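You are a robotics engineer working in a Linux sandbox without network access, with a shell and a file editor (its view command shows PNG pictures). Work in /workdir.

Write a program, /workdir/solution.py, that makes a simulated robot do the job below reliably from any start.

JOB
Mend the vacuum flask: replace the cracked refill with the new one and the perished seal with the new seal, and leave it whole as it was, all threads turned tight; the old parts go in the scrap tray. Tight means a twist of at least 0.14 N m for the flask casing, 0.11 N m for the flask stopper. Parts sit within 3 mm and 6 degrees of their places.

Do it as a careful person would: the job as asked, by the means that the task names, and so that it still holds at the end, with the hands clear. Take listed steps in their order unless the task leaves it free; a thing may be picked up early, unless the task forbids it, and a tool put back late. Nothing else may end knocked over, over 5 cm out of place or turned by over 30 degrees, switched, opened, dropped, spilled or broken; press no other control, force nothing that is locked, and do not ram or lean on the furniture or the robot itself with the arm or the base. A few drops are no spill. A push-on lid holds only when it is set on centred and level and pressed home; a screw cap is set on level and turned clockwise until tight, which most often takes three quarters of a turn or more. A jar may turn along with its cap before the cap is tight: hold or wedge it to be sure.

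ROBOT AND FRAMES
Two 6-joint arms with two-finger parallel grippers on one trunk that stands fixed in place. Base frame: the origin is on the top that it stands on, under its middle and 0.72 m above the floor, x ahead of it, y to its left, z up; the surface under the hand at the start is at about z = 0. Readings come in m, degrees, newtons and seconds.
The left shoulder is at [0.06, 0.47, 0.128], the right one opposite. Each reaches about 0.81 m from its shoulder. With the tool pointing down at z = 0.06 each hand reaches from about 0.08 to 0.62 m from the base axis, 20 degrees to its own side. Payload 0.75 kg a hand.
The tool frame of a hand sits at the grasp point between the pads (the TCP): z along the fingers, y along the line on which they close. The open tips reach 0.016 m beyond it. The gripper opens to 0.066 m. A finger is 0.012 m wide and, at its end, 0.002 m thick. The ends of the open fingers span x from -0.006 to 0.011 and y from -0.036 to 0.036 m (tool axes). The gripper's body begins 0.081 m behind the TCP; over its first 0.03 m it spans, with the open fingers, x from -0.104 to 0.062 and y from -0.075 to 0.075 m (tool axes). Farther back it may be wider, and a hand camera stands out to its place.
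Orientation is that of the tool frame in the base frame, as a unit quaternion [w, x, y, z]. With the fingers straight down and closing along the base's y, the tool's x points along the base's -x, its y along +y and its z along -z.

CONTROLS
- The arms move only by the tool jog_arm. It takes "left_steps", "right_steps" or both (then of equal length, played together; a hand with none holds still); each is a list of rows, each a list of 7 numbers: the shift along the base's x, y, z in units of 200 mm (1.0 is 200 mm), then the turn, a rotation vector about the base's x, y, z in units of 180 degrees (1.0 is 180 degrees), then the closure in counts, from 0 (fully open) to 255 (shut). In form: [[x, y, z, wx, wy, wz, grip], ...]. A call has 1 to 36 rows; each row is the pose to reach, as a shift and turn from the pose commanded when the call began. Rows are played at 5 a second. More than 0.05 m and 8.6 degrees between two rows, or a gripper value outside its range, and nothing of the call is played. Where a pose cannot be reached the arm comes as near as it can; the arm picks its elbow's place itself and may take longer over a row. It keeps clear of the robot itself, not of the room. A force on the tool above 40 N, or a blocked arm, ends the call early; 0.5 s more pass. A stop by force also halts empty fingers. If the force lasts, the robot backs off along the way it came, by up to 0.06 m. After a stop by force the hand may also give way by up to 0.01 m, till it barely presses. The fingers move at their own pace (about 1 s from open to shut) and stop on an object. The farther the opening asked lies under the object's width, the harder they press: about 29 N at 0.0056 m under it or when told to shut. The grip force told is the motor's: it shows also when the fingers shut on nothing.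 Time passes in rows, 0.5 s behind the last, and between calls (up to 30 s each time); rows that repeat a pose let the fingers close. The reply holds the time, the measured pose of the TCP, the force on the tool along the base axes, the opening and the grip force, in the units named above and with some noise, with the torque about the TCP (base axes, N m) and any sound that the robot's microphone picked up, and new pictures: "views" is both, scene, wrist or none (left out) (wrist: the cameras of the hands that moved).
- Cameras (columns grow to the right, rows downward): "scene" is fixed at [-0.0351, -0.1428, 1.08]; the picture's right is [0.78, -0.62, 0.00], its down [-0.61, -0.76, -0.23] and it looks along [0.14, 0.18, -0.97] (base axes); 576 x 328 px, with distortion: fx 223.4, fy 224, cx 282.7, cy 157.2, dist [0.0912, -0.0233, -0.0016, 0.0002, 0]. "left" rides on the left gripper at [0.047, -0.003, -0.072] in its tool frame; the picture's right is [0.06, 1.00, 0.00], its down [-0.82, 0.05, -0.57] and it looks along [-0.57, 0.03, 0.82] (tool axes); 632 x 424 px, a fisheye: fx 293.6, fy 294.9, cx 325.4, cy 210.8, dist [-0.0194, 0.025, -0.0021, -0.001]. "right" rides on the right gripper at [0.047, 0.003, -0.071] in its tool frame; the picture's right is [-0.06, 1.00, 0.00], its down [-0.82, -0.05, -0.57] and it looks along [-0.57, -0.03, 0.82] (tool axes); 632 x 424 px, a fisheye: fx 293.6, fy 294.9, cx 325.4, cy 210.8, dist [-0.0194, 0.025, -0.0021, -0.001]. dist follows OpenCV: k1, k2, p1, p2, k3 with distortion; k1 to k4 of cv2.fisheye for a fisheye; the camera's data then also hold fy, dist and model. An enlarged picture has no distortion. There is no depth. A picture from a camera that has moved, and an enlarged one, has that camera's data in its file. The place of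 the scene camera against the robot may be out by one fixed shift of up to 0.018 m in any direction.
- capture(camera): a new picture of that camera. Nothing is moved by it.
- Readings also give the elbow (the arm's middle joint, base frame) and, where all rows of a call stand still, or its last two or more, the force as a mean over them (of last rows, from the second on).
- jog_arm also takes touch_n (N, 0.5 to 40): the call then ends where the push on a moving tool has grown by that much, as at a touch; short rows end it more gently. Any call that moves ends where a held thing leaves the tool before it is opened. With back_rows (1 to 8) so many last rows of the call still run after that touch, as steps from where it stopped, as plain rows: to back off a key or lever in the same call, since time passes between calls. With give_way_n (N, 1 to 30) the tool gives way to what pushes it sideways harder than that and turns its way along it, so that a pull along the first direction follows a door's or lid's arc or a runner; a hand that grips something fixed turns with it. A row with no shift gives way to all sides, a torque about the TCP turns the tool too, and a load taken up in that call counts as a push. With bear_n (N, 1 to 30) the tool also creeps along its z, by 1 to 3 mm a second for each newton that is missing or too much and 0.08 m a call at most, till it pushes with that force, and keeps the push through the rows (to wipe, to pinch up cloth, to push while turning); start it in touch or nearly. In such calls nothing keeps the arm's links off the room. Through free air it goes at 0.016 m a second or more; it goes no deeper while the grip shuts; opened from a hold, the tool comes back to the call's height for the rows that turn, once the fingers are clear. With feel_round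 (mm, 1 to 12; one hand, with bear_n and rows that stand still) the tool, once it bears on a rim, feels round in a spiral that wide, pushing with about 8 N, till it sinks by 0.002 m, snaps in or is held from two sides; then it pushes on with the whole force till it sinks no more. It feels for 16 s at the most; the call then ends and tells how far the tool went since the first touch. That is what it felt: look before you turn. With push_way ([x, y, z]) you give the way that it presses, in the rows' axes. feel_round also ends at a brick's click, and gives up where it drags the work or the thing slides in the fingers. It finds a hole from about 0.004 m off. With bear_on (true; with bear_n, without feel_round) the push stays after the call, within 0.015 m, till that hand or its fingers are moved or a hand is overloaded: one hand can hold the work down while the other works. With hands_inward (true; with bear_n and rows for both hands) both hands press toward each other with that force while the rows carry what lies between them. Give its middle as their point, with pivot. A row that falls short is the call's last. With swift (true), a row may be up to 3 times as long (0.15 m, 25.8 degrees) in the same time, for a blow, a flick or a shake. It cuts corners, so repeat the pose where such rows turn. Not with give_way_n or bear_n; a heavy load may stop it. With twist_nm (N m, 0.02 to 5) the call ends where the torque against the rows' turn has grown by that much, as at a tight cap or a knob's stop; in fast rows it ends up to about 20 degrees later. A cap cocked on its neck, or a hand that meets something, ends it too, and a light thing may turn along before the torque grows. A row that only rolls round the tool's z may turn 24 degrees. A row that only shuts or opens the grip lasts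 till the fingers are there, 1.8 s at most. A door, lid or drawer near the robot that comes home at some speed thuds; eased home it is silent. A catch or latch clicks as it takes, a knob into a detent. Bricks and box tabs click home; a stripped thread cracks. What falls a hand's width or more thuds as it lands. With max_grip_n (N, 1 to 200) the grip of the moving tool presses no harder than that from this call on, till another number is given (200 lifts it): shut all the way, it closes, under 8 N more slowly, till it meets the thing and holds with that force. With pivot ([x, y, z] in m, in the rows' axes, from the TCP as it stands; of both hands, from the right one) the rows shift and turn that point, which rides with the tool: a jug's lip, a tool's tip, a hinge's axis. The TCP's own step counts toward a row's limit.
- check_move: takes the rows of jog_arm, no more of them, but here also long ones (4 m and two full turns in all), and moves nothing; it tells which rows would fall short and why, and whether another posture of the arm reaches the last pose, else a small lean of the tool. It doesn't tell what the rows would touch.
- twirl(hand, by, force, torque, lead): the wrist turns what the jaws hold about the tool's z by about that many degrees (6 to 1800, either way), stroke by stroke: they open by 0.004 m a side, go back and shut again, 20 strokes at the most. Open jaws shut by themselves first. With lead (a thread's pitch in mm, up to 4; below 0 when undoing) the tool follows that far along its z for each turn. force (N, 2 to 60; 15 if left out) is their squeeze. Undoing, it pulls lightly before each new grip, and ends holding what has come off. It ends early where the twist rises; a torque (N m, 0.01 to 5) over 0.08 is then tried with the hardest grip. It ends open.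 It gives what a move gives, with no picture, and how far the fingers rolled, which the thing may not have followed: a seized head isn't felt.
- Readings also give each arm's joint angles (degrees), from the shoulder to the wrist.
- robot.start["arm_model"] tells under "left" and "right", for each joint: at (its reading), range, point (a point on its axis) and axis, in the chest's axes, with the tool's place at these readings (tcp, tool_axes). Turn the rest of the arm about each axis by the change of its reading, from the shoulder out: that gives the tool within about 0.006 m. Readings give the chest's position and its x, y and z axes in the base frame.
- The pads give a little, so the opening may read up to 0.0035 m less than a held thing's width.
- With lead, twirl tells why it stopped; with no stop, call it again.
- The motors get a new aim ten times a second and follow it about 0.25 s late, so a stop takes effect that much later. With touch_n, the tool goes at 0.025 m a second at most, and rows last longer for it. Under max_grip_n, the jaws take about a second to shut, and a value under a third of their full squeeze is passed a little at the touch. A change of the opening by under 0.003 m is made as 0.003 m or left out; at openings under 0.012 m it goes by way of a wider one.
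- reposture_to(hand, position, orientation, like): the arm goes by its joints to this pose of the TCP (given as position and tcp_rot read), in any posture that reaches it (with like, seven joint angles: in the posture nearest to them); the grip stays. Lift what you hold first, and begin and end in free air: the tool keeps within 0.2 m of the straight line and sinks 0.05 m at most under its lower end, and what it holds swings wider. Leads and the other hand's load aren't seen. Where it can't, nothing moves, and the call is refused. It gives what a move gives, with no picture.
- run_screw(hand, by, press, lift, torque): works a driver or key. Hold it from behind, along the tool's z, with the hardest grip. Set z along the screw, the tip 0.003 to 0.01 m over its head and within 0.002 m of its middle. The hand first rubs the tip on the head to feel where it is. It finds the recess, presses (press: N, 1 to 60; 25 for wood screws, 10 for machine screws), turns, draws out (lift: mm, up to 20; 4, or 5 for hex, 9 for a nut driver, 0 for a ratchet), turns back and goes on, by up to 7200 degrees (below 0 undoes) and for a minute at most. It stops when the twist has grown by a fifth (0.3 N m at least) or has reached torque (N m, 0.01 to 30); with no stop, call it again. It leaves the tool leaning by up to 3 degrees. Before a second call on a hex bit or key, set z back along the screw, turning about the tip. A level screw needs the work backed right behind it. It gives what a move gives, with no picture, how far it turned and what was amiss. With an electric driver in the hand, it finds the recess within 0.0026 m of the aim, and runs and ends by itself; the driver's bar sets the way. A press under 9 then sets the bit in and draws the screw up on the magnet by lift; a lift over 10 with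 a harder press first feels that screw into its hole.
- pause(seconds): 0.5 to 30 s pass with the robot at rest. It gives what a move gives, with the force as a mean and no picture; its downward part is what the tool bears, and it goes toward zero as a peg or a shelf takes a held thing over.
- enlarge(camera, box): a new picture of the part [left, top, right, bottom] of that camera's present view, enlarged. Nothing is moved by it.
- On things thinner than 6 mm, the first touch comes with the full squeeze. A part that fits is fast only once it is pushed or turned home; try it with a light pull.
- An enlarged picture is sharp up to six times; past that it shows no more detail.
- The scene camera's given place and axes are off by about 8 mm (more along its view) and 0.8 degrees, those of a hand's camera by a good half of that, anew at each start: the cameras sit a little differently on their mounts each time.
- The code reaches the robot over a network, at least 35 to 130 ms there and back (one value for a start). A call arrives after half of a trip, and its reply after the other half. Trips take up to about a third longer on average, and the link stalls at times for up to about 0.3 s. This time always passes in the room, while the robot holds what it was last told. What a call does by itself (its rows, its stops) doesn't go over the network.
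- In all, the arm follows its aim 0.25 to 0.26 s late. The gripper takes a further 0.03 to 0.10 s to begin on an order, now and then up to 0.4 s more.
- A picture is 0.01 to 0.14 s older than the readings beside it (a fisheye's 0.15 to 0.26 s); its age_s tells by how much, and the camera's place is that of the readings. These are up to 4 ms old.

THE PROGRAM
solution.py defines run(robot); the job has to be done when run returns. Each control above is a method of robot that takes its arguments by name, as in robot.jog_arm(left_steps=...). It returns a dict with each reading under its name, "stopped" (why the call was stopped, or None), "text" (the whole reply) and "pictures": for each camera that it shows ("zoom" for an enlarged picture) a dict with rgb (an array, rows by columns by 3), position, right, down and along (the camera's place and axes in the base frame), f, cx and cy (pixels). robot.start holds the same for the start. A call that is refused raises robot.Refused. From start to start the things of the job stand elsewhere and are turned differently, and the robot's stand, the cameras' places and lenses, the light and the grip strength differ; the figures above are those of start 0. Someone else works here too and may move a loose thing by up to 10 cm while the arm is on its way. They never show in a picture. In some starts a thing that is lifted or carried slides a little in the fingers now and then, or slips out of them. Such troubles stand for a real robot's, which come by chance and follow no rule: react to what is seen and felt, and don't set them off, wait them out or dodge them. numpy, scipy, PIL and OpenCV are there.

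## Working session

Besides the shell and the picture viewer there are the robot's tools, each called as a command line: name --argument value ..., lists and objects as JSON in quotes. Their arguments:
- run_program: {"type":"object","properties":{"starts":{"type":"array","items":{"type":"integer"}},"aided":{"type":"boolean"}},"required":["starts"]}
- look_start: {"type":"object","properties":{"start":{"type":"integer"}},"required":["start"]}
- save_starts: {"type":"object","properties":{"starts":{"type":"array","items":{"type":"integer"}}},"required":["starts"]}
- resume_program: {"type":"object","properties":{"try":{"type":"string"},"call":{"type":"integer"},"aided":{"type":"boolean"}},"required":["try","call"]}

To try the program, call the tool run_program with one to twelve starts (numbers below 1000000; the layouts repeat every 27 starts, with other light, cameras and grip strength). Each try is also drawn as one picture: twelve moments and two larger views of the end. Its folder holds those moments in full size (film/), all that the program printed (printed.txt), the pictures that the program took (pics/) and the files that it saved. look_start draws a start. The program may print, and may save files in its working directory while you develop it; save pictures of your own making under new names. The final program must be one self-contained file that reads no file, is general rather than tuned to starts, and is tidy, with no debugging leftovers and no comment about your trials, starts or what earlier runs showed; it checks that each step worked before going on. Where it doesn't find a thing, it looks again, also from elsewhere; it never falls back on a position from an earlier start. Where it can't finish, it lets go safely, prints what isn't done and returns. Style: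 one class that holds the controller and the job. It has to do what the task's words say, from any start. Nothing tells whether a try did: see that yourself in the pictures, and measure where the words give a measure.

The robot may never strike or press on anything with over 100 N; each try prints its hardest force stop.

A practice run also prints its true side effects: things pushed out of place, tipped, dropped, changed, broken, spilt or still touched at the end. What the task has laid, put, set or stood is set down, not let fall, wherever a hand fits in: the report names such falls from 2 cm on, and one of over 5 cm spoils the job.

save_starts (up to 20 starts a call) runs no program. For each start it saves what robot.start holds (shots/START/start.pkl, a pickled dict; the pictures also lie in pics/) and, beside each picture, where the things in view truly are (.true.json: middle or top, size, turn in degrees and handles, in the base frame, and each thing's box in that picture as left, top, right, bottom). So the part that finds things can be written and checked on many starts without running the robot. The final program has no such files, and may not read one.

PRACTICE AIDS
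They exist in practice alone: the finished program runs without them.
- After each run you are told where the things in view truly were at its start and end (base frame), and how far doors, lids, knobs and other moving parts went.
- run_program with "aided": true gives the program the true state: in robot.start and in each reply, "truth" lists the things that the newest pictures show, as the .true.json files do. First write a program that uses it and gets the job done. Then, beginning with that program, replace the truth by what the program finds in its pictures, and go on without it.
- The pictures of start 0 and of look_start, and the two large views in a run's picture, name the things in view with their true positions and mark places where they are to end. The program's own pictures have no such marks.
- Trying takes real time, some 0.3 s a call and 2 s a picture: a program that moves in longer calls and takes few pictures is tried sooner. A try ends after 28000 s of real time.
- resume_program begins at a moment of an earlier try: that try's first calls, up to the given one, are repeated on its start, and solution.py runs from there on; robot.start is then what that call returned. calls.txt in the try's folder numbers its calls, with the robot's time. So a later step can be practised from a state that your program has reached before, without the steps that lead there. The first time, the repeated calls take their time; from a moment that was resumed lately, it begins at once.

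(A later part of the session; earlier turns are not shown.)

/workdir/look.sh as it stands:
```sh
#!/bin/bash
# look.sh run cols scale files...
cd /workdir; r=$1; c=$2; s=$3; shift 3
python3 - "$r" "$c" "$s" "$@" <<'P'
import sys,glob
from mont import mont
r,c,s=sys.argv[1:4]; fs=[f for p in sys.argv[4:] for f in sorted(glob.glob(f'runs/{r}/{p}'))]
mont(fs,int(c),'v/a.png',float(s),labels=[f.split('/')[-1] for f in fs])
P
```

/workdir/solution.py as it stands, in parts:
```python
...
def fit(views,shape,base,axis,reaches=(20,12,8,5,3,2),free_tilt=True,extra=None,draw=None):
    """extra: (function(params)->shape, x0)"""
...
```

View /workdir/v/a.png

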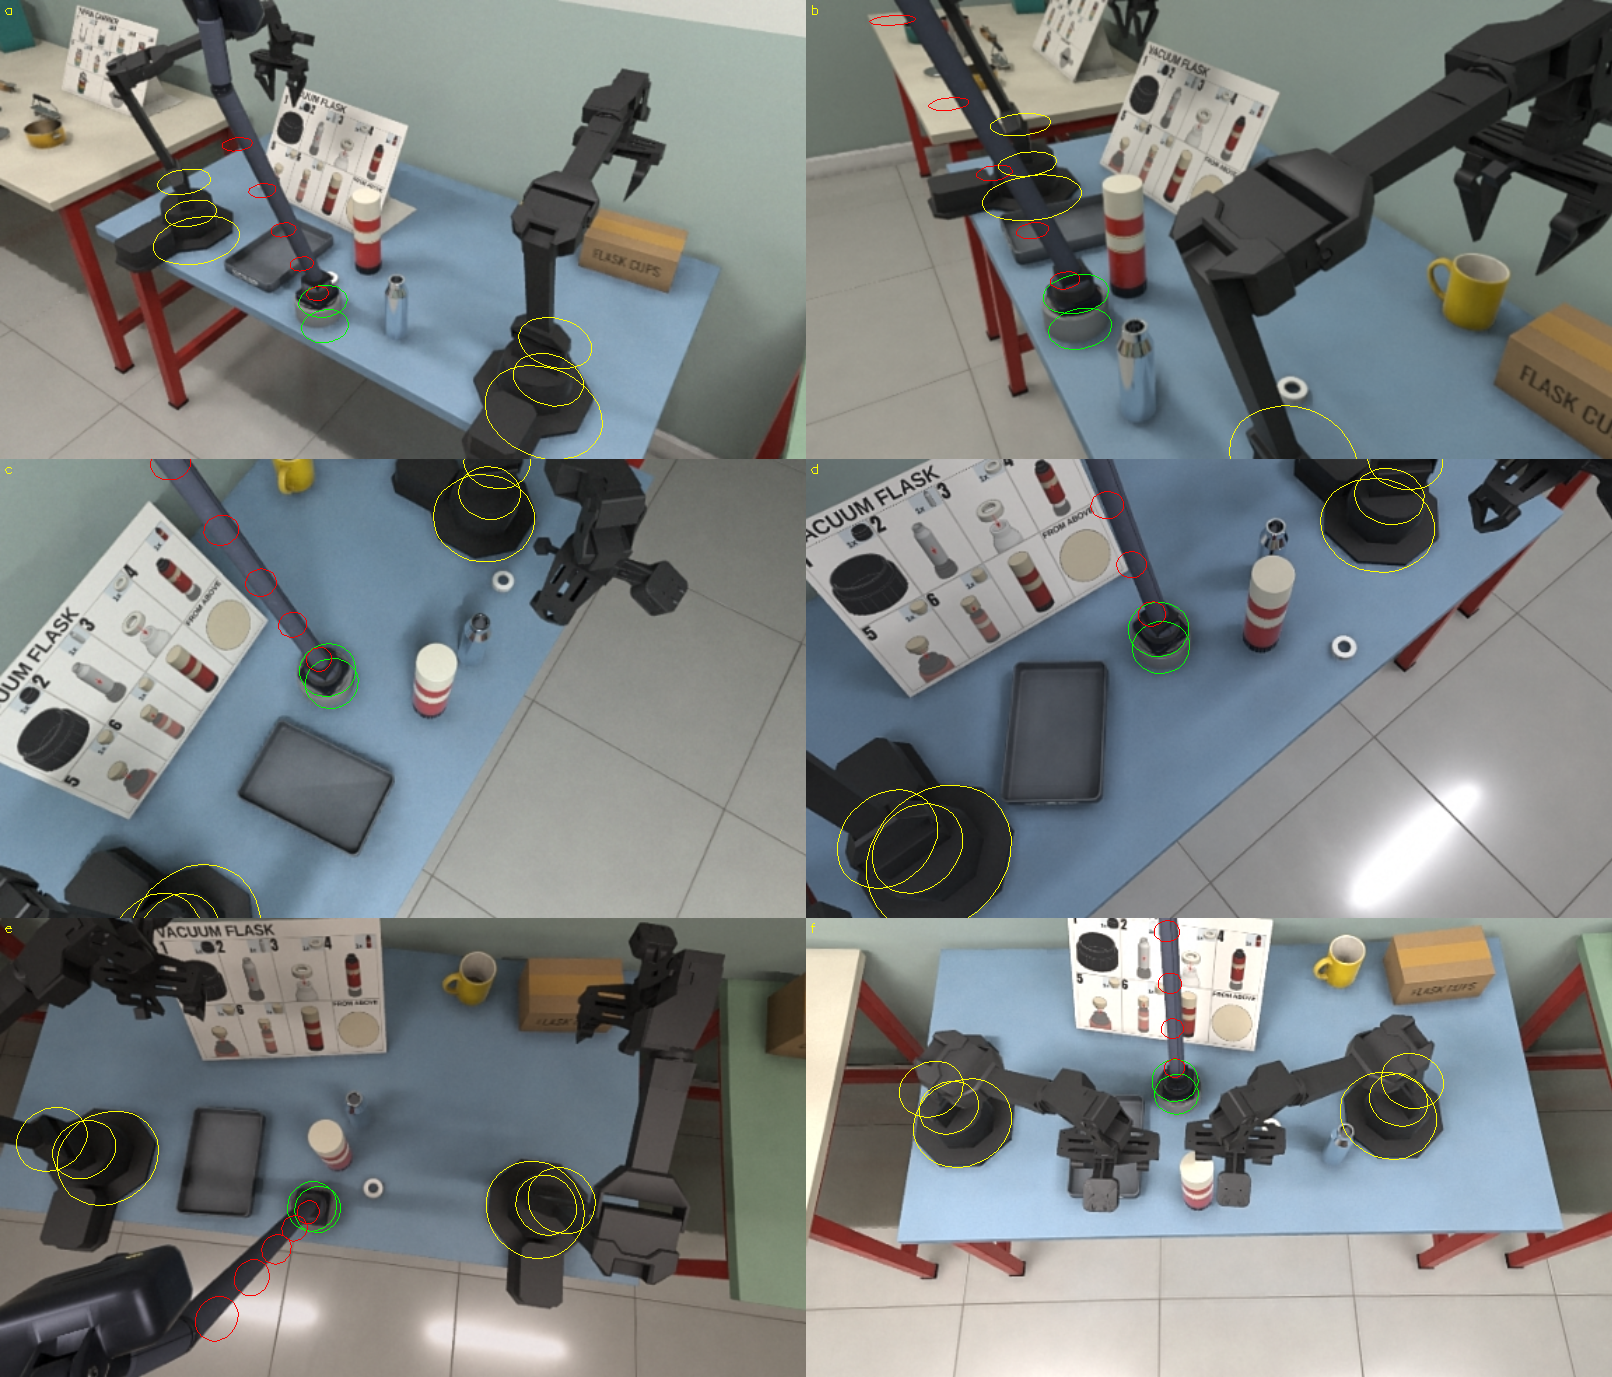

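```bash
mkdir -p /workdir/src; cd /workdir; cat > src/a_head.py <<'E'
"""Mends the vacuum flask with two arms.

The hand on the side of the spare parts (the worker) handles things from above;
the hand on the side of the scrap tray (the holder) steadies the foot and takes
the old parts away. Things are found in the pictures of the hand cameras, and
each close look also refines a model of where the hands truly are.
"""
from types import SimpleNamespace as Record

import cv2
import numpy as np
from scipy.optimize import least_squares
from scipy.spatial import ConvexHull
from scipy.spatial.transform import Rotation

UP = np.array([0.0, 0.0, 1.0])
OPEN, SHUT = 0, 255

# ---- The robot (metres; points of a hand are in its tool frame) ----

SHOULDER = {"left": np.array([0.06, 0.47, 0.128]), "right": np.array([0.06, -0.47, 0.128])}
JOINT_SIGN = {"left": np.array([-1, 1, 1, -1, 1, -1]), "right": np.ones(6)}
JOINT_LOW = np.radians([-170, -100, 38, -165, -100, -168])
JOINT_HIGH = np.radians([170, 66, 168, 165, 122, 168])
UPPER_ARM, ELBOW_KINK = np.hypot(0.3, 0.05955), np.arctan2(0.05955, 0.3)
FOREARM, WRIST_TO_TCP = 0.3, 0.1997
WIDEST = 0.066
FINGERTIPS = np.array([0.0025, 0.0, 0.016])
PINCH = np.array([0.001, 0.0, 0.016])
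CAMERA_AT = {"left": np.array([0.0472, -0.0028, -0.0715]), "right": np.array([0.0472, 0.0028, -0.0715])}
CAMERA_AXES = {
    "left": np.array([[0.06, 0.9982, 0.0], [-0.8174, 0.0492, -0.574], [-0.573, 0.0344, 0.8188]]).T,
    "right": np.array([[-0.06, 0.9982, 0.0], [-0.8174, -0.0492, -0.574], [-0.573, -0.0344, 0.8188]]).T,
}
# Corners of a finger from its tip; the first five lie on the outline that the camera sees.
FINGER = 1e-3 * np.array([
    [14.05, 23.15, -46.7], [5, 1.6, 0], [5, 0, 0], [-5, 0, 0], [-21.9, 4.8, -46.5],
    [-5, 1.6, 0], [33, 31, -58], [33, 6, -58], [-31, 31, -58], [-31, 5, -58], [33, 31, -85], [-31, 5, -85]])
# Balls (x, y, z, radius) that cover one finger, and the rest of the hand.
FINGER_BALLS = 1e-3 * np.array([
    [2.5, 2, 10, 6], [3, 6, -4, 11], [4, 11, -24, 18], [-12, 17, -45, 18], [20, 17, -45, 18], [0, 17, -68, 22]])
HAND_BALLS = 1e-3 * np.array([
    [0, -55, -88, 26], [0, -20, -88, 26], [0, 20, -88, 26], [0, 55, -88, 26], [53, 0, -85, 17],
    [-80, 0, -120, 36], [-45, 0, -120, 25], [0, 0, -120, 38], [0, 0, -160, 38], [0, 0, -200, 42]])
POST_FOOT, POST_WAY, POST_RADIUS = np.array([0.0, 0.0, 0.06]), np.array([-0.287, 0.0, 0.958]), 0.024
# Usual size of an arm's errors: six joint offsets, a shift of its base, a turn of its camera.
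ERROR_SIZE = np.r_[np.radians([1.5, 0.8, 0.8, 3, 3, 2]), [0.004] * 3, np.radians([0.5] * 3)]

E
cat > src/c_geom.py <<'E'

# ---- Geometry ----

def unit(vector):
    vector = np.asarray(vector, float)
    return vector / (np.linalg.norm(vector, axis=-1, keepdims=True) + 1e-12)


def turned(rotation_vector):
    return Rotation.from_rotvec(rotation_vector).as_matrix()


def turn_between(start, end):
    """The rotation vector, in base axes, that takes one attitude to the other."""
    return Rotation.from_matrix(end @ start.T).as_rotvec()


def about(axis, angle):
    """Rotation matrices about axis number 0, 1 or 2, for any array of angles."""
    angle = np.asarray(angle, float)
    i, j = (axis + 1) % 3, (axis + 2) % 3
    matrix = np.zeros(angle.shape + (3, 3))
    matrix[..., axis, axis] = 1
    matrix[..., i, i] = matrix[..., j, j] = np.cos(angle)
    matrix[..., j, i], matrix[..., i, j] = np.sin(angle), -np.sin(angle)
    return matrix


def attitude(bearing, dip=90):
    """The tool's axes with the fingers toward a bearing and so many degrees below the level."""
    return about(2, np.radians(bearing)) @ about(1, np.radians(90 + np.asarray(dip, float)))


def toward(bearing):
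    return about(2, np.radians(bearing))[..., 0]


def bearing_of(vector):
    return np.degrees(np.arctan2(vector[..., 1], vector[..., 0]))


def across(axis):
    """Two unit vectors at right angles to an axis and to each other."""
    first = unit(np.cross(axis, [1, 0, 0] if abs(axis[0]) < 0.9 else [0, 1, 0]))
    return first, np.cross(axis, first)


def grid(xs, ys, z=0.0):
    x, y = np.meshgrid(xs, ys, indexing="ij")
    return np.stack([x, y, np.full(x.shape, float(z))], -1)


def gap_to_prism(sideways, points, height):
    """The distance of points from an upright prism, given their distance from it in plan."""
    above = points[..., 2] - height
    return np.hypot(np.maximum(sideways, 0), np.maximum(above, 0)) + np.minimum(np.maximum(sideways, above), 0)


def gap_to_cylinder(points, middle, radius, height):
    return gap_to_prism(np.linalg.norm(points[..., :2] - middle[:2], axis=-1) - radius, points, height)


def forward(side, joints):
    """The TCP, the tool's axes, the elbow and the wrist at these joint angles."""
    q = np.moveaxis(joints * JOINT_SIGN[side], -1, 0)
    swing = about(2, q[0])
    elbow = SHOULDER[side] + (swing @ about(1, q[1] + ELBOW_KINK))[..., 2] * UPPER_ARM
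    forearm = swing @ about(1, q[1] + q[2])
    wrist = elbow + forearm[..., 2] * FOREARM
    axes = forearm @ about(2, q[3]) @ about(1, q[4]) @ about(2, q[5])
    return wrist + axes[..., 2] * WRIST_TO_TCP, axes, elbow, wrist


def inverse(side, tcp, axes, forearm_roll=0.0):
    """Joint angles for a pose, with the forearm's roll nearest to the given one; NaN out of reach."""
    wrist = tcp - axes[..., 2] * WRIST_TO_TCP - SHOULDER[side]
    swing = np.arctan2(wrist[..., 1], wrist[..., 0])
    cosine = ((wrist ** 2).sum(-1) - UPPER_ARM ** 2 - FOREARM ** 2) / (2 * UPPER_ARM * FOREARM)
    bend = np.arccos(np.where(np.abs(cosine) <= 1, cosine, np.nan))
    lean = (np.arctan2(np.hypot(wrist[..., 0], wrist[..., 1]), wrist[..., 2])
            - np.arctan2(FOREARM * np.sin(bend), UPPER_ARM + FOREARM * np.cos(bend)))
    m = np.swapaxes(about(2, swing) @ about(1, lean + bend), -1, -2) @ axes
    roll = forearm_roll * JOINT_SIGN[side][3]
    s = np.where(m[..., 0, 2] * np.cos(roll) + m[..., 1, 2] * np.sin(roll) >= 0, 1, -1)
    return JOINT_SIGN[side] * np.stack([
        swing, lean - ELBOW_KINK, bend + ELBOW_KINK, np.arctan2(s * m[..., 1, 2], s * m[..., 0, 2]),
        s * np.arccos(np.clip(m[..., 2, 2], -1, 1)), np.arctan2(s * m[..., 2, 1], -s * m[..., 2, 0])], -1)


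# ---- Pictures ----

def make_view(picture):
    """A picture with its lens; the camera's place and axes are filled in by whoever knows them."""
    return Record(rgb=picture["rgb"], focal=np.array([picture["f"], picture.get("fy", picture["f"])]),
                  centre=np.array([picture["cx"], picture["cy"]]),
                  fisheye=picture["dist"] if picture.get("model") == "fisheye" else None,
                  eye=None, axes=None, fingers=[])


def project(view, points):
    local = (points - view.eye) @ view.axes
    if view.fisheye is None:
        return local[..., :2] / np.maximum(local[..., 2:], 1e-4) * view.focal + view.centre
    off_axis = np.linalg.norm(local[..., :2], axis=-1, keepdims=True) + 1e-12
    angle = np.arctan2(off_axis, local[..., 2:])
    bent = angle * np.polyval([*view.fisheye[3::-1], 1], np.minimum(angle, 1.5) ** 2)
    return local[..., :2] / off_axis * bent * view.focal + view.centre


def in_sight(view, points):
    """Which points lie in the picture and are not behind the hand's own fingers."""
    pixels, rays = project(view, points), points - view.eye
    seen = ((pixels > 3) & (pixels < np.array(view.rgb.shape[1::-1]) - 4)).all(-1)
    seen &= unit(rays) @ view.axes[:, 2] > 0.5
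    for faces in view.fingers:
        rate = rays @ faces[:, :3].T + 1e-12
        crossing = -(faces[:, :3] @ view.eye + faces[:, 3]) / rate
        seen &= np.where(rate < 0, crossing, 0).max(-1) > np.where(rate > 0, crossing, 1).min(-1).clip(max=1)
    return seen


def sample(image, pixels):
    pixels = pixels.astype(np.float32)
    return cv2.remap(image, pixels[..., 0], pixels[..., 1], cv2.INTER_LINEAR, borderMode=cv2.BORDER_REPLICATE)


def smoothed(rgb, blur):
    return cv2.GaussianBlur(np.sqrt(rgb.astype(np.float32) / 255), (0, 0), blur)


def edge_frames(view, points, tangents):
    """The pixels of points on edges, with the directions across and along the edges."""
    pixels = project(view, points)
    along = unit(project(view, points + 1e-4 * tangents) - pixels)
    return pixels, along[:, ::-1] * [-1, 1], along


def nearest_edges(image, pixels, normals, along, reach):
    """The way along each normal to the likeliest edge, and that edge's contrast."""
    steps = np.arange(-reach - 1, reach + 1.01, 0.5)
    line = pixels[:, None] + steps[:, None] * normals[:, None]
    profile = sum(sample(image, line + k * along[:, None]) for k in range(-2, 3)) / 5
    slope, steps = np.linalg.norm(profile[:, 4:] - profile[:, :-4], axis=-1), steps[2:-2]
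    before, here, after = slope[:, :-2], slope[:, 1:-1], slope[:, 2:]
    merit = np.minimum(here, 0.12 + 0.1 * here) * np.exp(-0.5 * (steps[1:-1] / (0.7 * reach)) ** 2)
    merit *= (here >= before) & (here > after)
    best = np.arange(len(pixels)), merit.argmax(1)
    shift = 0.5 * (before - after)[best] / np.minimum((before - 2 * here + after)[best], -1e-9)
    return steps[1:-1][best[1]] + 0.5 * np.clip(shift, -1, 1), np.where(merit[best] > 0, here[best], 0)


def outline(view, shape, base, axis, count=64):
    """Points and tangents of the rims and flanks of a round part, where the camera can see them."""
    u, v = across(axis)
    eye = view.eye - base
    facing = np.arctan2(eye @ v, eye @ u)
    angles = facing + (np.arange(count) + 0.5) * 2 * np.pi / count
    spokes = np.outer(np.cos(angles), u) + np.outer(np.sin(angles), v)
    points = [radius * spokes + z * axis for radius, z in shape.rims]
    tangents = [np.cross(axis, spokes)] * len(points)
    for radius, low, high in shape.flanks:
        heights = np.arange(low + 0.001, high, 0.002)
        half = np.arccos(min(1.0, radius / np.hypot(eye @ u, eye @ v)))
        for angle in (facing - half, facing + half) if half > 0.3 else ():
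            points.append(radius * (np.cos(angle) * u + np.sin(angle) * v) + np.outer(heights, axis))
            tangents.append(np.tile(axis, (len(heights), 1)))
    points, tangents = np.vstack(points), np.vstack(tangents)
    way = np.r_[np.arange(0.001, 0.02, 0.001), np.arange(0.02, 0.22, 0.002)]
    rays = points[:, None] + unit(eye - points)[:, None] * way[:, None]
    z = rays @ axis
    radii, heights = np.array(shape.profile).T
    inside = np.hypot(rays @ u, rays @ v) < np.interp(z, heights, radii) - 0.0005
    covered = (inside & (z > heights[0] + 0.0005) & (z < heights[-1] - 0.0005)).any(1)
    seen = ~covered & in_sight(view, points + base)
    return points[seen] + base, tangents[seen]


def match_roughly(view, shape, base, axis, spread, tilt):
    """Tries many poses round a guess and narrows down on the one whose outline lies on edges."""
    random, image = np.random.default_rng(0), smoothed(view.rgb, 1.5)
    points, tangents = outline(view, shape, base, axis, 40)
    if len(points) < 10:
        return base, axis
    normals = edge_frames(view, points, tangents)[1]
    pivot, tilts = base + axis * shape.profile[-1][1], np.array(across(axis))
    scale = np.array([spread] * 3 + [np.radians(tilt)] * 2)
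    pixel_spread = view.focal[0] * spread / np.linalg.norm(pivot - view.eye)
    best = np.zeros((1, 5))
    for width, share in ((12, 1.0), (7, 0.5), (4, 0.25), (2.5, 0.1)):
        step = normals * max(1.5, min(width, 0.6 * share * pixel_spread))
        tries = best[random.integers(len(best), size=900)] + random.normal(size=(900, 5)) * scale * share
        tries[:len(best)] = best
        pixels = project(view, points + tries[:, None, :3] + np.cross((tries[:, 3:] @ tilts)[:, None], points - pivot))
        contrast = np.linalg.norm(sample(image, pixels + step) - sample(image, pixels - step), axis=-1)
        merit = np.minimum(contrast, 0.2).mean(1) - 0.001 * ((tries / scale) ** 2).sum(1)
        best = tries[np.argsort(-merit)[:12]]
    axis = unit(axis + np.cross(best[0, 3:] @ tilts, axis))
    return pivot + best[0, :3] - axis * shape.profile[-1][1], axis


def match(view, shape, base, axis, spread, tilt):
    """Fits a round part to a picture, from a guess good to about spread (m) and tilt (degrees).

    Gives its base and axis, the share of its outline that lies on edges, and the
    spread (a covariance) of its top and of a small turn about that.
    """
    base, axis = match_roughly(view, shape, base, axis, spread, tilt)
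    image, height = smoothed(view.rgb, 0.8), shape.profile[-1][1]
    damping = np.diag(1 / np.array([spread] * 3 + [np.radians(tilt)] * 3) ** 2)
    for reach in (8, 6, 4, 3, 2, 2):
        points, tangents = outline(view, shape, base, axis)
        if len(points) < 20:
            return Record(base=base, axis=axis, share=0.0)
        pixels, normals, along = edge_frames(view, points, tangents)
        miss, contrast = nearest_edges(image, pixels, normals, along, reach)
        top, found = base + axis * height, contrast > 0.025
        slide = np.stack([((project(view, points + 1e-5 * e) - pixels) * normals).sum(1) for e in np.eye(3)], 1) / 1e-5
        effect, step = np.hstack([slide, np.cross(points - top, slide)]), np.zeros(6)
        for _ in range(6):
            weight = found / (1 + ((miss - effect @ step) / max(0.6, reach / 4)) ** 2)
            knowledge = effect.T @ (effect * weight[:, None]) / 4 + damping
            step = np.linalg.solve(knowledge, effect.T @ (miss * weight) / 4)
        axis = turned(step[3:]) @ axis
        base = top + step[:3] - axis * height
    depth = 0.008 * (top - view.eye)
    spread = np.linalg.inv(knowledge - 0.99 * damping) + np.diag([0.0002] * 3 + [0.003] * 3) ** 2
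    spread[:3, :3] += np.outer(depth, depth)
    share = float((found & (np.abs(miss - effect @ step) < 1.2)).mean())
    return Record(base=base, axis=axis, share=share, spread=spread)


def find_fingertips(view, opening):
    """The point between the fingertips as a view in tool axes shows it, and how well the fingers fit."""
    points, tangents = [], []
    for side in (-1, 1):
        corners = (FINGER + [0, opening / 2, 0]) * [1, side, 1]
        for start, end, shares in ((1, 0, np.linspace(0.03, 0.5, 12)), (2, 3, np.linspace(0.12, 0.88, 8)),
                                   (3, 4, np.linspace(0.03, 0.7, 14))):
            edge = corners[end] - corners[start]
            points.append(corners[start] + np.outer(shares, edge))
            tangents.append(np.tile(unit(edge) * side * (-1 if start == 1 else 1), (len(shares), 1)))
    points, tangents = np.vstack(points), np.vstack(tangents)
    image, zoom = smoothed(view.rgb, 0.8), view.focal[0] / 293
    tries = FINGERTIPS + 1e-3 * (np.indices((21, 21, 21)).reshape(3, -1).T - 10)
    step = 2 * zoom * edge_frames(view, points + FINGERTIPS, tangents)[1]
    pixels, grey = project(view, points + tries[:, None]), image.mean(-1)
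    merit = np.clip(sample(grey, pixels + step) - sample(grey, pixels - step), -0.1, 0.15).mean(1)

    def placed(x, corners=points):
        return (corners + 1e-3 * x[:3] - view.eye) @ turned([0.01 * x[3], 0, 0.01 * x[4]]) + view.eye

    def misses(x):
        return np.r_[((project(view, placed(x)) - edges) * normals).sum(1)[contrast > 0.04], 0.5 * x[3:]]

    x = np.r_[1e3 * tries[merit.argmax()], 0, 0]
    for reach in (4, 2.5, 2):
        pixels, normals, along = edge_frames(view, placed(x), tangents)
        miss, contrast = nearest_edges(image, pixels, normals, along, reach * zoom)
        edges = pixels + miss[:, None] * normals
        x = least_squares(misses, x, loss="cauchy", f_scale=0.5).x
    return placed(x, np.zeros(3)), (np.abs(misses(x)[:-2]) < 0.7).sum() / len(points)

E
cat > src/b_parts.py <<'E'
# ---- The parts: rims (radius, height), flanks (radius, from, to) and outer profile (radius, height) ----

FLASK = Record(rims=[(0.0312, 0.0005), (0.031, 0.024), (0.031, 0.094), (0.031, 0.124), (0.031, 0.155), (0.0307, 0.2027)],
               flanks=[(0.0312, 0.001, 0.023), (0.031, 0.025, 0.2)], profile=[(0.031, 0.0), (0.031, 0.203)])
REFILL = Record(rims=[(0.0235, 0.001), (0.0235, 0.118), (0.0155, 0.145), (0.0125, 0.145)],
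                flanks=[(0.0235, 0.002, 0.117)], profile=[(0.0235, 0.0), (0.0235, 0.118), (0.0155, 0.132), (0.0155, 0.145)])
SEAL = Record(rims=[(0.0205, 0.0), (0.0205, 0.012), (0.0115, 0.012)], flanks=[], profile=[(0.0205, 0.0), (0.0205, 0.012)])

E
cat > src/e_ctrl.py <<'E'

class FlaskMender:
    """The controller of both arms, and the job."""

    def __init__(self, robot):
        self.robot = robot
        self.reading = dict(robot.start)
        self.hands = [Record(side=side, errors=np.zeros(12), closure=OPEN, load=None, sightings=[],
                             lens=make_view(robot.start["pictures"][side]),
                             tips_seen=(FINGERTIPS - CAMERA_AT[side]) @ CAMERA_AXES[side])
                      for side in ("left", "right")]
        self.overviews = []
        self.things = []
        self.tray = None
        self.clutter = None

    # ---- Readings and the model of the arms ----

    def call(self, control, **arguments):
        reply = getattr(self.robot, control)(**arguments)
        self.reading.update(reply)
        return reply

    def opening(self, hand):
        return self.reading[hand.side + "_opening"]

    def read_pose(self, hand):
        w, x, y, z = self.reading[hand.side + "_tcp_rot"]
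        return np.array(self.reading[hand.side + "_position"]), Rotation.from_quat([x, y, z, w]).as_matrix()

    def joints(self, hand):
        """The joint angles as read, sharpened by the finer reading of the tool's pose."""
        told = np.radians(np.delete(self.reading[hand.side + "_joint angles"], 2))
        sharp = inverse(hand.side, *self.read_pose(hand), told[3])
        return sharp if np.abs(sharp - told).max() < 0.03 else told

    def pose(self, hand, joints=None, errors=None):
        """Where the pinch point truly is, and the tool's true axes."""
        joints = self.joints(hand) if joints is None else joints
        errors = hand.errors if errors is None else errors
        tcp, axes = forward(hand.side, joints + errors[:6])[:2]
        return tcp + errors[6:9] + axes @ PINCH, axes

    def solve(self, hand, point, axes):
        """The joint readings that truly put the pinch point there; NaN where the arm can't."""
        joints = inverse(hand.side, point - axes @ PINCH - hand.errors[6:9], axes) - hand.errors[:6]
        within = ((joints > JOINT_LOW) & (joints < JOINT_HIGH)).all(-1, keepdims=True)
        return np.where(within, joints, np.nan)

    def camera(self, hand, joints, errors=None):
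        errors = hand.errors if errors is None else errors
        point, axes = self.pose(hand, joints, errors)
        camera_axes = axes @ turned(errors[9:]) @ CAMERA_AXES[hand.side]
        return point + axes @ (FINGERTIPS - PINCH) - camera_axes @ hand.tips_seen, camera_axes

    def place_view(self, hand, view, joints=None, opening=None):
        """Gives a view the true place of its camera, and of the fingers in front of it."""
        view.hand = hand
        view.joints = self.joints(hand) if joints is None else joints
        view.opening = self.opening(hand) if opening is None else opening
        view.eye, view.axes = self.camera(hand, view.joints)
        point, axes = self.pose(hand, view.joints)
        corners = FINGER + FINGERTIPS - PINCH + [0, view.opening / 2, 0]
        view.fingers = [ConvexHull(point + (corners * [1, side, 1]) @ axes.T).equations - [0, 0, 0, 0.0005]
                        for side in (-1, 1)]
        return view

    # ---- Plain moves ----

    def play(self, hand, poses, closure=None, **options):
        """Takes the tool through poses (as read), one to a row."""
        hand.closure = hand.closure if closure is None else closure
        tcp, axes = self.read_pose(hand)
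        for first in range(0, len(poses), 36):
            part = poses[first:first + 36]
            rows = [[*((p - tcp) / 0.2).tolist(), *(turn_between(axes, a) / np.pi).tolist(), hand.closure]
                    for p, a in part]
            reply = self.call("jog_arm", **{hand.side + "_steps": rows}, views="none", **options)
            if reply["stopped"]:
                break
            tcp, axes = part[-1]
        return reply

    def nudge(self, hand, shift=(0, 0, 0), turn=(0, 0, 0), step=0.02, hold=0, **options):
        """Shifts and turns the tool along a straight line."""
        tcp, axes = self.read_pose(hand)
        shift, turn = np.array(shift, float), np.array(turn, float)
        count = int(max(np.linalg.norm(shift) / step, np.linalg.norm(turn) / 0.12)) + 1
        poses = [(tcp + shift * k / count, turned(turn * k / count) @ axes) for k in range(1, count + 1)]
        return self.play(hand, poses + poses[-1:] * hold, **options)

    def way_to(self, hand, point, axes):
        """The shift and turn, as read, that would bring the hand to a true pose."""
        joints = inverse(hand.side, point - axes @ PINCH - hand.errors[6:9], axes, self.joints(hand)[3])
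        if np.isnan(joints).any():
            raise RuntimeError(f"the {hand.side} hand can't reach its aim")
        aim, aim_axes = forward(hand.side, joints - hand.errors[:6])[:2]
        tcp, now = self.read_pose(hand)
        return aim - tcp, turn_between(now, aim_axes)

    def glide(self, hand, point, axes, **options):
        return self.nudge(hand, *self.way_to(hand, point, axes), **options)

    def settle(self, hand, point, axes, within=0.001):
        """Goes to a true pose nearby and works off what the soft joints leave over."""
        for attempt in range(7):
            shift, turn = self.way_to(hand, point, axes)
            if np.linalg.norm(shift * [1, 1, 0.6]) < within and np.linalg.norm(turn) < 10 * within + 0.002:
                return
            gain = 1.0 if attempt == 0 and np.linalg.norm(shift) > 0.008 else 0.7
            self.nudge(hand, gain * shift, gain * turn)

    def grip(self, hand, closure, **options):
        return self.nudge(hand, hold=2, closure=closure, **options)

    # ---- Keeping clear ----

    def balls(self, hand, joints, load=None):
        """Middles and radii of balls that cover the hand, its load and, last of all, nine for the arm."""
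        tcp, axes, elbow, wrist = forward(hand.side, joints + hand.errors[:6])
        finger = FINGER_BALLS + [0, WIDEST / 2, 0, 0]
        local = np.vstack([finger, finger * [1, -1, 1, 1], HAND_BALLS] + ([] if load is None else [load]))
        middles = [tcp[..., None, :] + np.einsum("...ij,kj->...ki", axes, local[:, :3])]
        for start, end, shares in ((wrist, elbow, [0.15, 0.3, 0.45, 0.6, 0.8]), (elbow, SHOULDER[hand.side], [0, 0.2, 0.4, 0.6])):
            middles.append(start[..., None, :] + (end - start)[..., None, :] * np.array(shares)[:, None])
        return np.concatenate(middles, -2) + hand.errors[6:9], np.r_[local[:, 3], [0.04] * 5, [0.055] * 4]

    def room_at(self, points, ignore=()):
        """The distance of points from the post, the tray, the job's things and whatever else stands there."""
        gaps = [gap_to_cylinder(points, POST_FOOT, 0.052, 0.1),
                np.linalg.norm(np.cross(points - POST_FOOT, POST_WAY), axis=-1) - POST_RADIUS]
        gaps += [gap_to_cylinder(points, thing.place, thing.shape.profile[0][0], thing.place[2] + thing.shape.profile[-1][1])
                 for thing in self.things if thing.place is not None and not any(thing is other for other in ignore)]
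        if self.tray is not None:
            local = np.abs((points - self.tray.place) @ about(2, np.radians(self.tray.bearing)))[..., :2] - TRAY_SIZE / 2
            sideways = np.linalg.norm(np.maximum(local, 0), axis=-1) + np.minimum(local.max(-1), 0)
            gaps.append(gap_to_prism(sideways, points, TRAY_RIM))
        if self.clutter is not None:
            cells = np.rint(np.nan_to_num(points[..., :2] - MAP_CORNER) / MAP_CELL).astype(int)
            cells = np.clip(cells, 0, np.array(self.clutter.shape) - 1)
            gaps.append(gap_to_prism(self.clutter[cells[..., 0], cells[..., 1]], points, CLUTTER_HEIGHT))
        return np.min(gaps, 0)

    def clearance(self, hand, joints, ignore=(), load=None, other_arm=True, table=False):
        """The least gap round the arm in each of these postures; -1 for one that it can't take."""
        middles, radii = self.balls(hand, joints, load)
        gaps = self.room_at(middles, ignore)
        for side, shoulder in SHOULDER.items():
            part = slice(0, -9 if side == hand.side else None)
            for radius, height in ((0.105, 0.02), (0.062, 0.17)):
                gaps[..., part] = np.minimum(gaps[..., part], gap_to_cylinder(middles[..., part, :], shoulder, radius, height))
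        if other_arm:
            other = self.hands[hand is self.hands[0]]
            for middle, radius in zip(*self.balls(other, self.joints(other), other.load)):
                gaps = np.minimum(gaps, np.linalg.norm(middles - middle, axis=-1) - radius)
        if table:
            gaps = np.minimum(gaps, middles[..., 2] + 0.012)
        return np.nan_to_num((gaps - radii).min(-1), nan=-1.0)

    def plan_route(self, hand, goal, ignore=()):
        """Corners (joint angles) of a short, low way to the goal that keeps well clear of everything."""
        start = self.joints(hand)
        ends, end_axes = self.pose(hand, np.array([start, goal]))
        middle, middle_axes = self.pose(hand, (start + goal) / 2)
        detours = grid(*[[0, -0.06, 0.06, -0.13, 0.13]] * 2).reshape(-1, 3)
        routes = []
        for level in (0, 0.05, 0.1, 0.15, 0.19, 0.23, 0.27, 0.3, 0.33):
            raised = np.vstack([ends, middle + detours])
            raised[:, 2] = np.maximum(raised[:, 2], level)
            corners = self.solve(hand, raised, np.concatenate([end_axes, [middle_axes] * len(detours)]))
            corners[:2] = np.where(np.isnan(corners[:2]), [start, goal], corners[:2])
            routes += [[start, corners[0], via, corners[1], goal]
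                       for via in [corners[:2].mean(0), *corners[2:]] if not np.isnan(via).any()]
        routes = np.array(routes)
        legs = np.diff(routes, axis=1)
        postures = routes[:, :-1, None] + legs[:, :, None] * np.linspace(0.05, 1, 12)[:, None]
        gaps = self.clearance(hand, postures, ignore, hand.load, table=True)
        lengths = np.linalg.norm(legs * [1, 1, 1, 0.5, 0.5, 0.2], axis=-1)
        tight = (np.maximum(0.03 - gaps, 0) / 0.01) ** 3
        best = np.argmin(lengths.sum(1) + (tight.mean(2) * (lengths + 0.1)).sum(1) + 0.3 * tight.max((1, 2)))
        return routes[best], gaps[best].min()

    def travel(self, hand, point, axes, ignore=()):
        """Takes the hand through free air to a true pose."""
        goal = self.solve(hand, point, axes)
        if np.isnan(goal).any():
            raise RuntimeError(f"the {hand.side} hand can't reach its aim")
        corners, gap = self.plan_route(hand, goal, ignore)
        pace = 0.02 if hand.load is not None else 0.04
        poses = []
        for start, end in zip(corners[:-1], corners[1:]):
            tcps, turns = forward(hand.side, np.linspace(start, end, 41))[:2]
            shift = np.linalg.norm(np.diff(tcps, axis=0), axis=1).max()
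            turn = max(np.linalg.norm(turn_between(a, b)) for a, b in zip(turns[:-1], turns[1:]))
            count = int(np.ceil(40 * max(shift / pace, turn / 0.13, np.abs(end - start).max() / 40 / 0.15) - 0.02))
            poses += list(zip(*forward(hand.side, np.linspace(start, end, count + 1)[1:])[:2]))
        if poses:
            return self.play(hand, poses)

    # ---- Looking ----

    def close_up(self, hand, points, margin=0.012):
        """An enlarged picture round these points."""
        self.call("pause", seconds=0.5)
        lens = self.place_view(hand, hand.lens)
        pixels = project(lens, (points[:, None] + margin * np.vstack([np.eye(3), -np.eye(3)])).reshape(-1, 3))
        size = np.array(lens.rgb.shape[1::-1])
        box = np.r_[np.clip(pixels.min(0), 0, size - 40), np.clip(pixels.max(0), 40, size)]
        picture = self.call("enlarge", camera=hand.side, box=[int(edge) for edge in box])["pictures"]["zoom"]
        return self.place_view(hand, make_view(picture))

    def find_own_fingers(self, hand):
        """Learns how the camera sits on the hand."""
        view = make_view(self.call("enlarge", camera=hand.side, box=[170, 90, 480, 290])["pictures"]["zoom"])
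        view.eye, view.axes = CAMERA_AT[hand.side], CAMERA_AXES[hand.side]
        tips, share = find_fingertips(view, self.opening(hand))
        if share > 0.5:
            hand.tips_seen = (tips - view.eye) @ view.axes
        return share > 0.5

    def learn(self, hand, view, thing, found):
        """Adds a sighting of an upright thing, and fits the arm's errors to all of its sightings."""
        height, both = thing.shape.profile[-1][1], np.kron(np.eye(2), view.axes)
        weights = np.linalg.cholesky(np.linalg.inv(both.T @ found.spread @ both)).T
        hand.sightings.append(Record(joints=view.joints, stand=thing.stand, level=thing.place[2] + height, weights=weights,
                                     top=(found.base + found.axis * height - view.eye) @ view.axes, axis=found.axis @ view.axes))
        sightings = hand.sightings
        joints, weights, tops, axes, levels = (np.array([getattr(s, key) for s in sightings])
                                               for key in ("joints", "weights", "top", "axis", "level"))
        stands = np.unique([s.stand for s in sightings], return_inverse=True)[1]
        trust = 0.4 + 0.6 * 0.7 ** np.arange(len(sightings))[::-1]

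        def misses(x, rows=slice(None)):
            eyes, cameras = self.camera(hand, joints[rows], x[:12] * ERROR_SIZE)
            truly = np.column_stack([0.01 * x[12:].reshape(-1, 2)[stands], levels])[rows]
            off = np.hstack([np.einsum("ni,nij->nj", truly - eyes, cameras) - tops[rows], np.cross(axes[rows], cameras[:, 2])])
            return np.einsum("nij,nj->ni", weights[rows], off) * trust[rows, None]

        def softened(x):
            miss = misses(x)
            return np.r_[x[:12], (miss / (1 + (miss ** 2).sum(1, keepdims=True) / 9) ** 0.25).ravel()]

        eyes, cameras = self.camera(hand, joints)
        places = np.zeros((stands.max() + 1, 2))
        places[stands] = (eyes + np.einsum("nij,nj->ni", cameras, tops))[:, :2]
        x = least_squares(softened, np.r_[hand.errors / ERROR_SIZE, 100 * places.ravel()]).x
        hand.errors = x[:12] * ERROR_SIZE
        latest = least_squares(lambda xy: misses(np.r_[x[:12], np.tile(xy, len(places))], slice(-1, None))[0], 100 * places[stands[-1]])
        thing.place = np.r_[0.01 * latest.x, thing.place[2]]

    def measure(self, hand, thing, spread=0.004, tilt=1.5):
        """Looks closely at a standing thing; true if it is where it is expected, and its place is then exact."""
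        ends = thing.place + np.outer([0, thing.shape.profile[-1][1]], UP)
        view = self.close_up(hand, ends, thing.shape.profile[0][0] + 1.5 * spread + 0.004)
        found = match(view, thing.shape, thing.place, UP, spread, tilt)
        self.debug_fit(view, thing, found)
        if found.share < 0.45:
            return False
        self.learn(hand, view, thing, found)
        return True

    def overview(self, hand):
        self.call("pause", seconds=0.5)
        view = self.place_view(hand, make_view(self.call("capture", camera=hand.side)["pictures"][hand.side]))
        self.overviews.append(view)
        return view

    def survey(self, hand, stations):
        """Takes pictures from above; stations (x, y, bearing, dip) are given for the left hand."""
        mirror = 1 if hand.side == "left" else -1
        for x, y, bearing, dip in stations:
            self.travel(hand, np.array([x, y * mirror, SAFE_HEIGHT]), attitude(bearing * mirror, dip))
            self.overview(hand)
E
cat >> src/b_parts.py <<'E'
TRAY_SIZE, TRAY_RIM, TRAY_FLOOR = np.array([0.23, 0.15]), 0.03, 0.004

# ---- The room ----

MAP_CORNER, MAP_CELL, MAP_SHAPE = np.array([-0.4, -0.7]), 0.005, (200, 280)
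CLUTTER_HEIGHT, SAFE_HEIGHT = 0.27, 0.32
STATIONS = [(0.14, 0.11, -90, 72), (0.14, 0.15, -90, 90), (0.05, 0.24, -20, 95), (0.14, 0.27, -90, 90),
            (0.28, 0.22, 0, 88), (0.22, 0.4, -90, 90)]

E
cat > dev/dbg.py <<'E'

import pickle, os, time
np.set_printoptions(precision=4, suppress=True, linewidth=200)
OUT=open('out.txt','w')
def say(*a): print(*a,file=OUT,flush=True)
def mm(v): return (np.asarray(v)*1000).round(1)
class Dbg(FlaskMender):
    def __init__(s,robot):
        s.n=0; s.k=0; s.truth={}; s.log=[]; s.fits=[]
        super().__init__(robot); s.note(robot.start)
    def note(s,r):
        for t in r.get('truth') or []:
            if 'centre' in t: s.truth[t['name']]=t
    def call(s,control,**kw):
        s.n+=1
        try: r=super().call(control,**kw)
        except s.robot.Refused as e: say(f'   !! [{s.n}] REFUSED',control,str(e)[:300]); raise
        s.note(r); s.log.append((control,kw,{k:v for k,v in r.items() if k not in('pictures','text','truth')}))
        odd=[x[:170] for x in r['text'].split('\n') if not x.startswith(('left_','right_','chest','time_s','left joints','right joints','truth')) and 'times; it has' not in x and x.strip() and x!='taken']
        if odd: say(f'   !! [{s.n}]',control,odd)
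        return r
    def show(s,h,tag=''):
        L=s.reading; p,R=s.pose(h); n=h.side
        say(f"[{s.n}] {tag} t={L['time_s']} {n[0]} p={mm(p)} z={R[:,2].round(3)} F={L[n+'_ft_force']} T={L[n+'_wrist_torque']} o={L[n+'_opening']} gf={L[n+'_grip_force']} q={np.degrees(s.joints(h)).round(0)}")
    def tr(s,*names):
        for n,t in s.truth.items():
            if any(a in n for a in names) and 'carton' not in n: say('   T',n,t['centre'],'yaw',t['yaw'],'tilt',t['tilt'],t['foot_top_z'])
    def plan_route(s,hand,goal,ignore=()):
        t=time.time(); c,g=super().plan_route(hand,goal,ignore)
        if g<0.015: say(f'   route {hand.side} gap {g*1000:.0f} to',mm(s.pose(hand,goal)[0]))
        return c,g
    def travel(s,hand,point,axes,*a,**k):
        r=super().travel(hand,point,axes,*a,**k); d=np.degrees(s.joints(hand)-s.solve(hand,point,axes))
        if np.abs(d).max()>6: say(f'   [{s.n}] travel ended off',d.round(0))
        return r
    def debug_fit(s,view,thing,found,shape=None):
        s.k+=1; im=cv2.cvtColor(view.rgb,cv2.COLOR_RGB2BGR).copy(); shape=shape or thing.shape
        for p in project(view,outline(view,shape,found.base,found.axis)[0]): cv2.circle(im,(int(p[0]*8),int(p[1]*8)),9,(0,255,0),-1,cv2.LINE_AA,3)
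        cv2.imwrite(f'fit{s.k:02d}.jpg',im); h=shape.profile[-1][1]
        say(f'   [{s.n}] fit{s.k:02d} {view.hand.side[0]} {thing.name} share {found.share:.2f} top',mm(found.base+found.axis*h),'exp',mm(thing.place+UP*h),'tilt',np.degrees(found.axis[:2]).round(1))
        s.fits.append(dict(name=thing.name,view=plain(view),base=found.base,axis=found.axis,place=thing.place))
def plain(v): return {k:(x.side if k=='hand' else x) for k,x in vars(v).items()}
E
cat > dev/m.sh <<'E'
#!/bin/bash
cd /workdir; cat src/*.py dev/dbg.py "$@" > solution.py; python3 -m pyflakes solution.py 2>/dev/null; python3 -c "import ast;ast.parse(open('/workdir/solution.py').read())"
E
chmod +x dev/m.sh
cat > dev/x1.py <<'E'
def run(robot):
    s=Dbg(robot); say(os.getcwd(),os.path.exists('/workdir/layouts.pkl'))
    for h in s.hands:
        p,R=s.pose(h)
        if p[2]<SAFE_HEIGHT-0.03: s.glide(h,np.r_[p[:2],SAFE_HEIGHT-0.02],R)
        say(s.find_own_fingers(h)); m=1 if h.side=='left' else -1
        s.travel(h,np.array([0.22,0.4*m,SAFE_HEIGHT]),attitude(-90*m))
    def T(n,shape):
        t=s.truth[n]; return Record(name=n,shape=shape,place=np.r_[t['centre'][:2],0.],stand=len(n))
    for h in s.hands: s.survey(h,STATIONS)
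    flask=T('flask casing',FLASK)
    for h in s.hands:
        w=flask.place-SHOULDER[h.side]; r=np.hypot(*w[:2]); az=bearing_of(w)
        flask.place=T('flask casing',FLASK).place
        rr=np.clip(r-0.16,0.2,0.38); dip=np.degrees(np.arctan2(0.3,r-rr+0.05))+16
        s.travel(h,np.r_[SHOULDER[h.side][:2],SAFE_HEIGHT]+toward(az)*rr,attitude(az,min(dip,90)))
        for k in range(1): s.measure(h,flask,0.015,3)
        say(h.side,mm(flask.place),np.degrees(h.errors[:6]).round(1))
        m=1 if h.side=='left' else -1
        s.travel(h,np.array([0.22,0.4*m,SAFE_HEIGHT]),attitude(-90*m))
    pickle.dump(dict(views=[plain(v) for v in s.overviews],fits=s.fits,truth=s.truth,hands={h.side:(h.errors,h.tips_seen) for h in s.hands}),open('survey.pkl','wb'))
E
dev/m.sh dev/x1.py
```

```text
(no output)
```

run_program --starts '[23,4]' --aided true

```text
start 23: the program ran to its end; ended at 70 s after 48 calls; force stops 0; side effects: none; picture: runs/020_start23/film.png
truly, at the start (base frame, m): flask foot middle [0.197, 0.159, 0.018], turned 57.0 degrees; new refill middle [0.141, 0.359, 0.073], turned -89.0 degrees; new seal middle [0.207, 0.437, 0.006], turned -174.0 degrees; flask casing middle [0.197, 0.159, 0.103], turned 57.0 degrees; flask cup middle [0.197, 0.159, 0.179], turned 57.0 degrees; scrap tray top [0.123, -0.169, 0.004], turned 86.0 degrees
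truly, at the end (base frame, m): flask foot middle [0.197, 0.159, 0.018], turned 57.0 degrees; new refill middle [0.141, 0.359, 0.073], turned -89.0 degrees; new seal middle [0.207, 0.437, 0.006], turned -174.0 degrees; flask casing middle [0.197, 0.159, 0.103], turned 57.0 degrees; flask cup middle [0.197, 0.159, 0.179], turned 57.0 degrees; scrap tray top [0.123, -0.169, 0.004], turned 86.0 degrees; scrap tray middle [0.123, -0.169, 0.015], turned 86.0 degrees

start 4: the program ran to its end; ended at 69 s after 48 calls; force stops 0; side effects: none; picture: runs/020_start4/film.png
truly, at the start (base frame, m): flask foot middle [0.182, -0.051, 0.018], turned -148.0 degrees; new refill middle [0.051, -0.205, 0.073], turned 9.0 degrees; new seal middle [0.023, -0.279, 0.006], turned -79.0 degrees; flask casing middle [0.182, -0.051, 0.103], turned -148.0 degrees; flask cup middle [0.182, -0.051, 0.179], turned -148.0 degrees; scrap tray top [0.089, 0.186, 0.004], turned -82.0 degrees; leaflet middle [0.339, 0.221, 0.133], turned -92.0 degrees; scrap tray middle [0.089, 0.186, 0.015], turned -82.0 degrees; mug middle [0.55, -0.27, 0.048], turned 110.0 degrees
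truly, at the end (base frame, m): flask foot middle [0.182, -0.051, 0.018], turned -148.0 degrees; new refill middle [0.051, -0.205, 0.073], turned 9.0 degrees; new seal middle [0.023, -0.279, 0.006], turned -79.0 degrees; flask casing middle [0.182, -0.051, 0.103], turned -148.0 degrees; flask cup middle [0.182, -0.051, 0.179], turned -148.0 degrees; scrap tray top [0.089, 0.186, 0.004], turned -82.0 degrees; leaflet middle [0.339, 0.221, 0.133], turned -92.0 degrees; scrap tray middle [0.089, 0.186, 0.015], turned -82.0 degrees; carton of flask cups middle [0.54, -0.5, 0.045], turned -85.0 degrees
```

```bash
cd /workdir; cat runs/020_start23/out.txt runs/020_start4/out.txt | cut -c1-220; ./look.sh 020_start23 4 0.62 'pics/0[0-9][1-9]_left.png' 'pics/0[1-9]0_left.png' 'pics/0[0-9][1-9]_right.png' 'pics/0[1-9]0_right.png' 'fit*.jpg'
```

```text
/workdir/runs/020_start23 True
True
True
   [43] fit01 l flask casing share 0.95 top [203.5 161.7 203.3] exp [197. 159. 203.] tilt [0.7 0.4]
left [208.1 164.4   0. ] [-0.   0.   0.  -0.8  0.1 -0.1]
   [47] fit02 r flask casing share 0.90 top [181.1 164.7 208.1] exp [197. 159. 203.] tilt [-0.7 -0.7]
right [177.6 161.2   0. ] [-0.   0.   0.   0.5  0.8  0.1]
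/workdir/runs/020_start4 True
True
True
   [43] fit01 l flask casing share 0.88 top [184.1 -50.2 197.2] exp [182. -51. 203.] tilt [-1.1 -0.8]
left [176.5 -52.9   0. ] [-0.  -0.2 -0.2  1.3 -0.1  0.2]
   [47] fit02 r flask casing share 0.92 top [181.9 -40.9 205.4] exp [182. -51. 203.] tilt [-2.2 -0.3]
right [168.1 -42.8   0. ] [-0.  -0.  -0.1  2.   1.   0.3]
```

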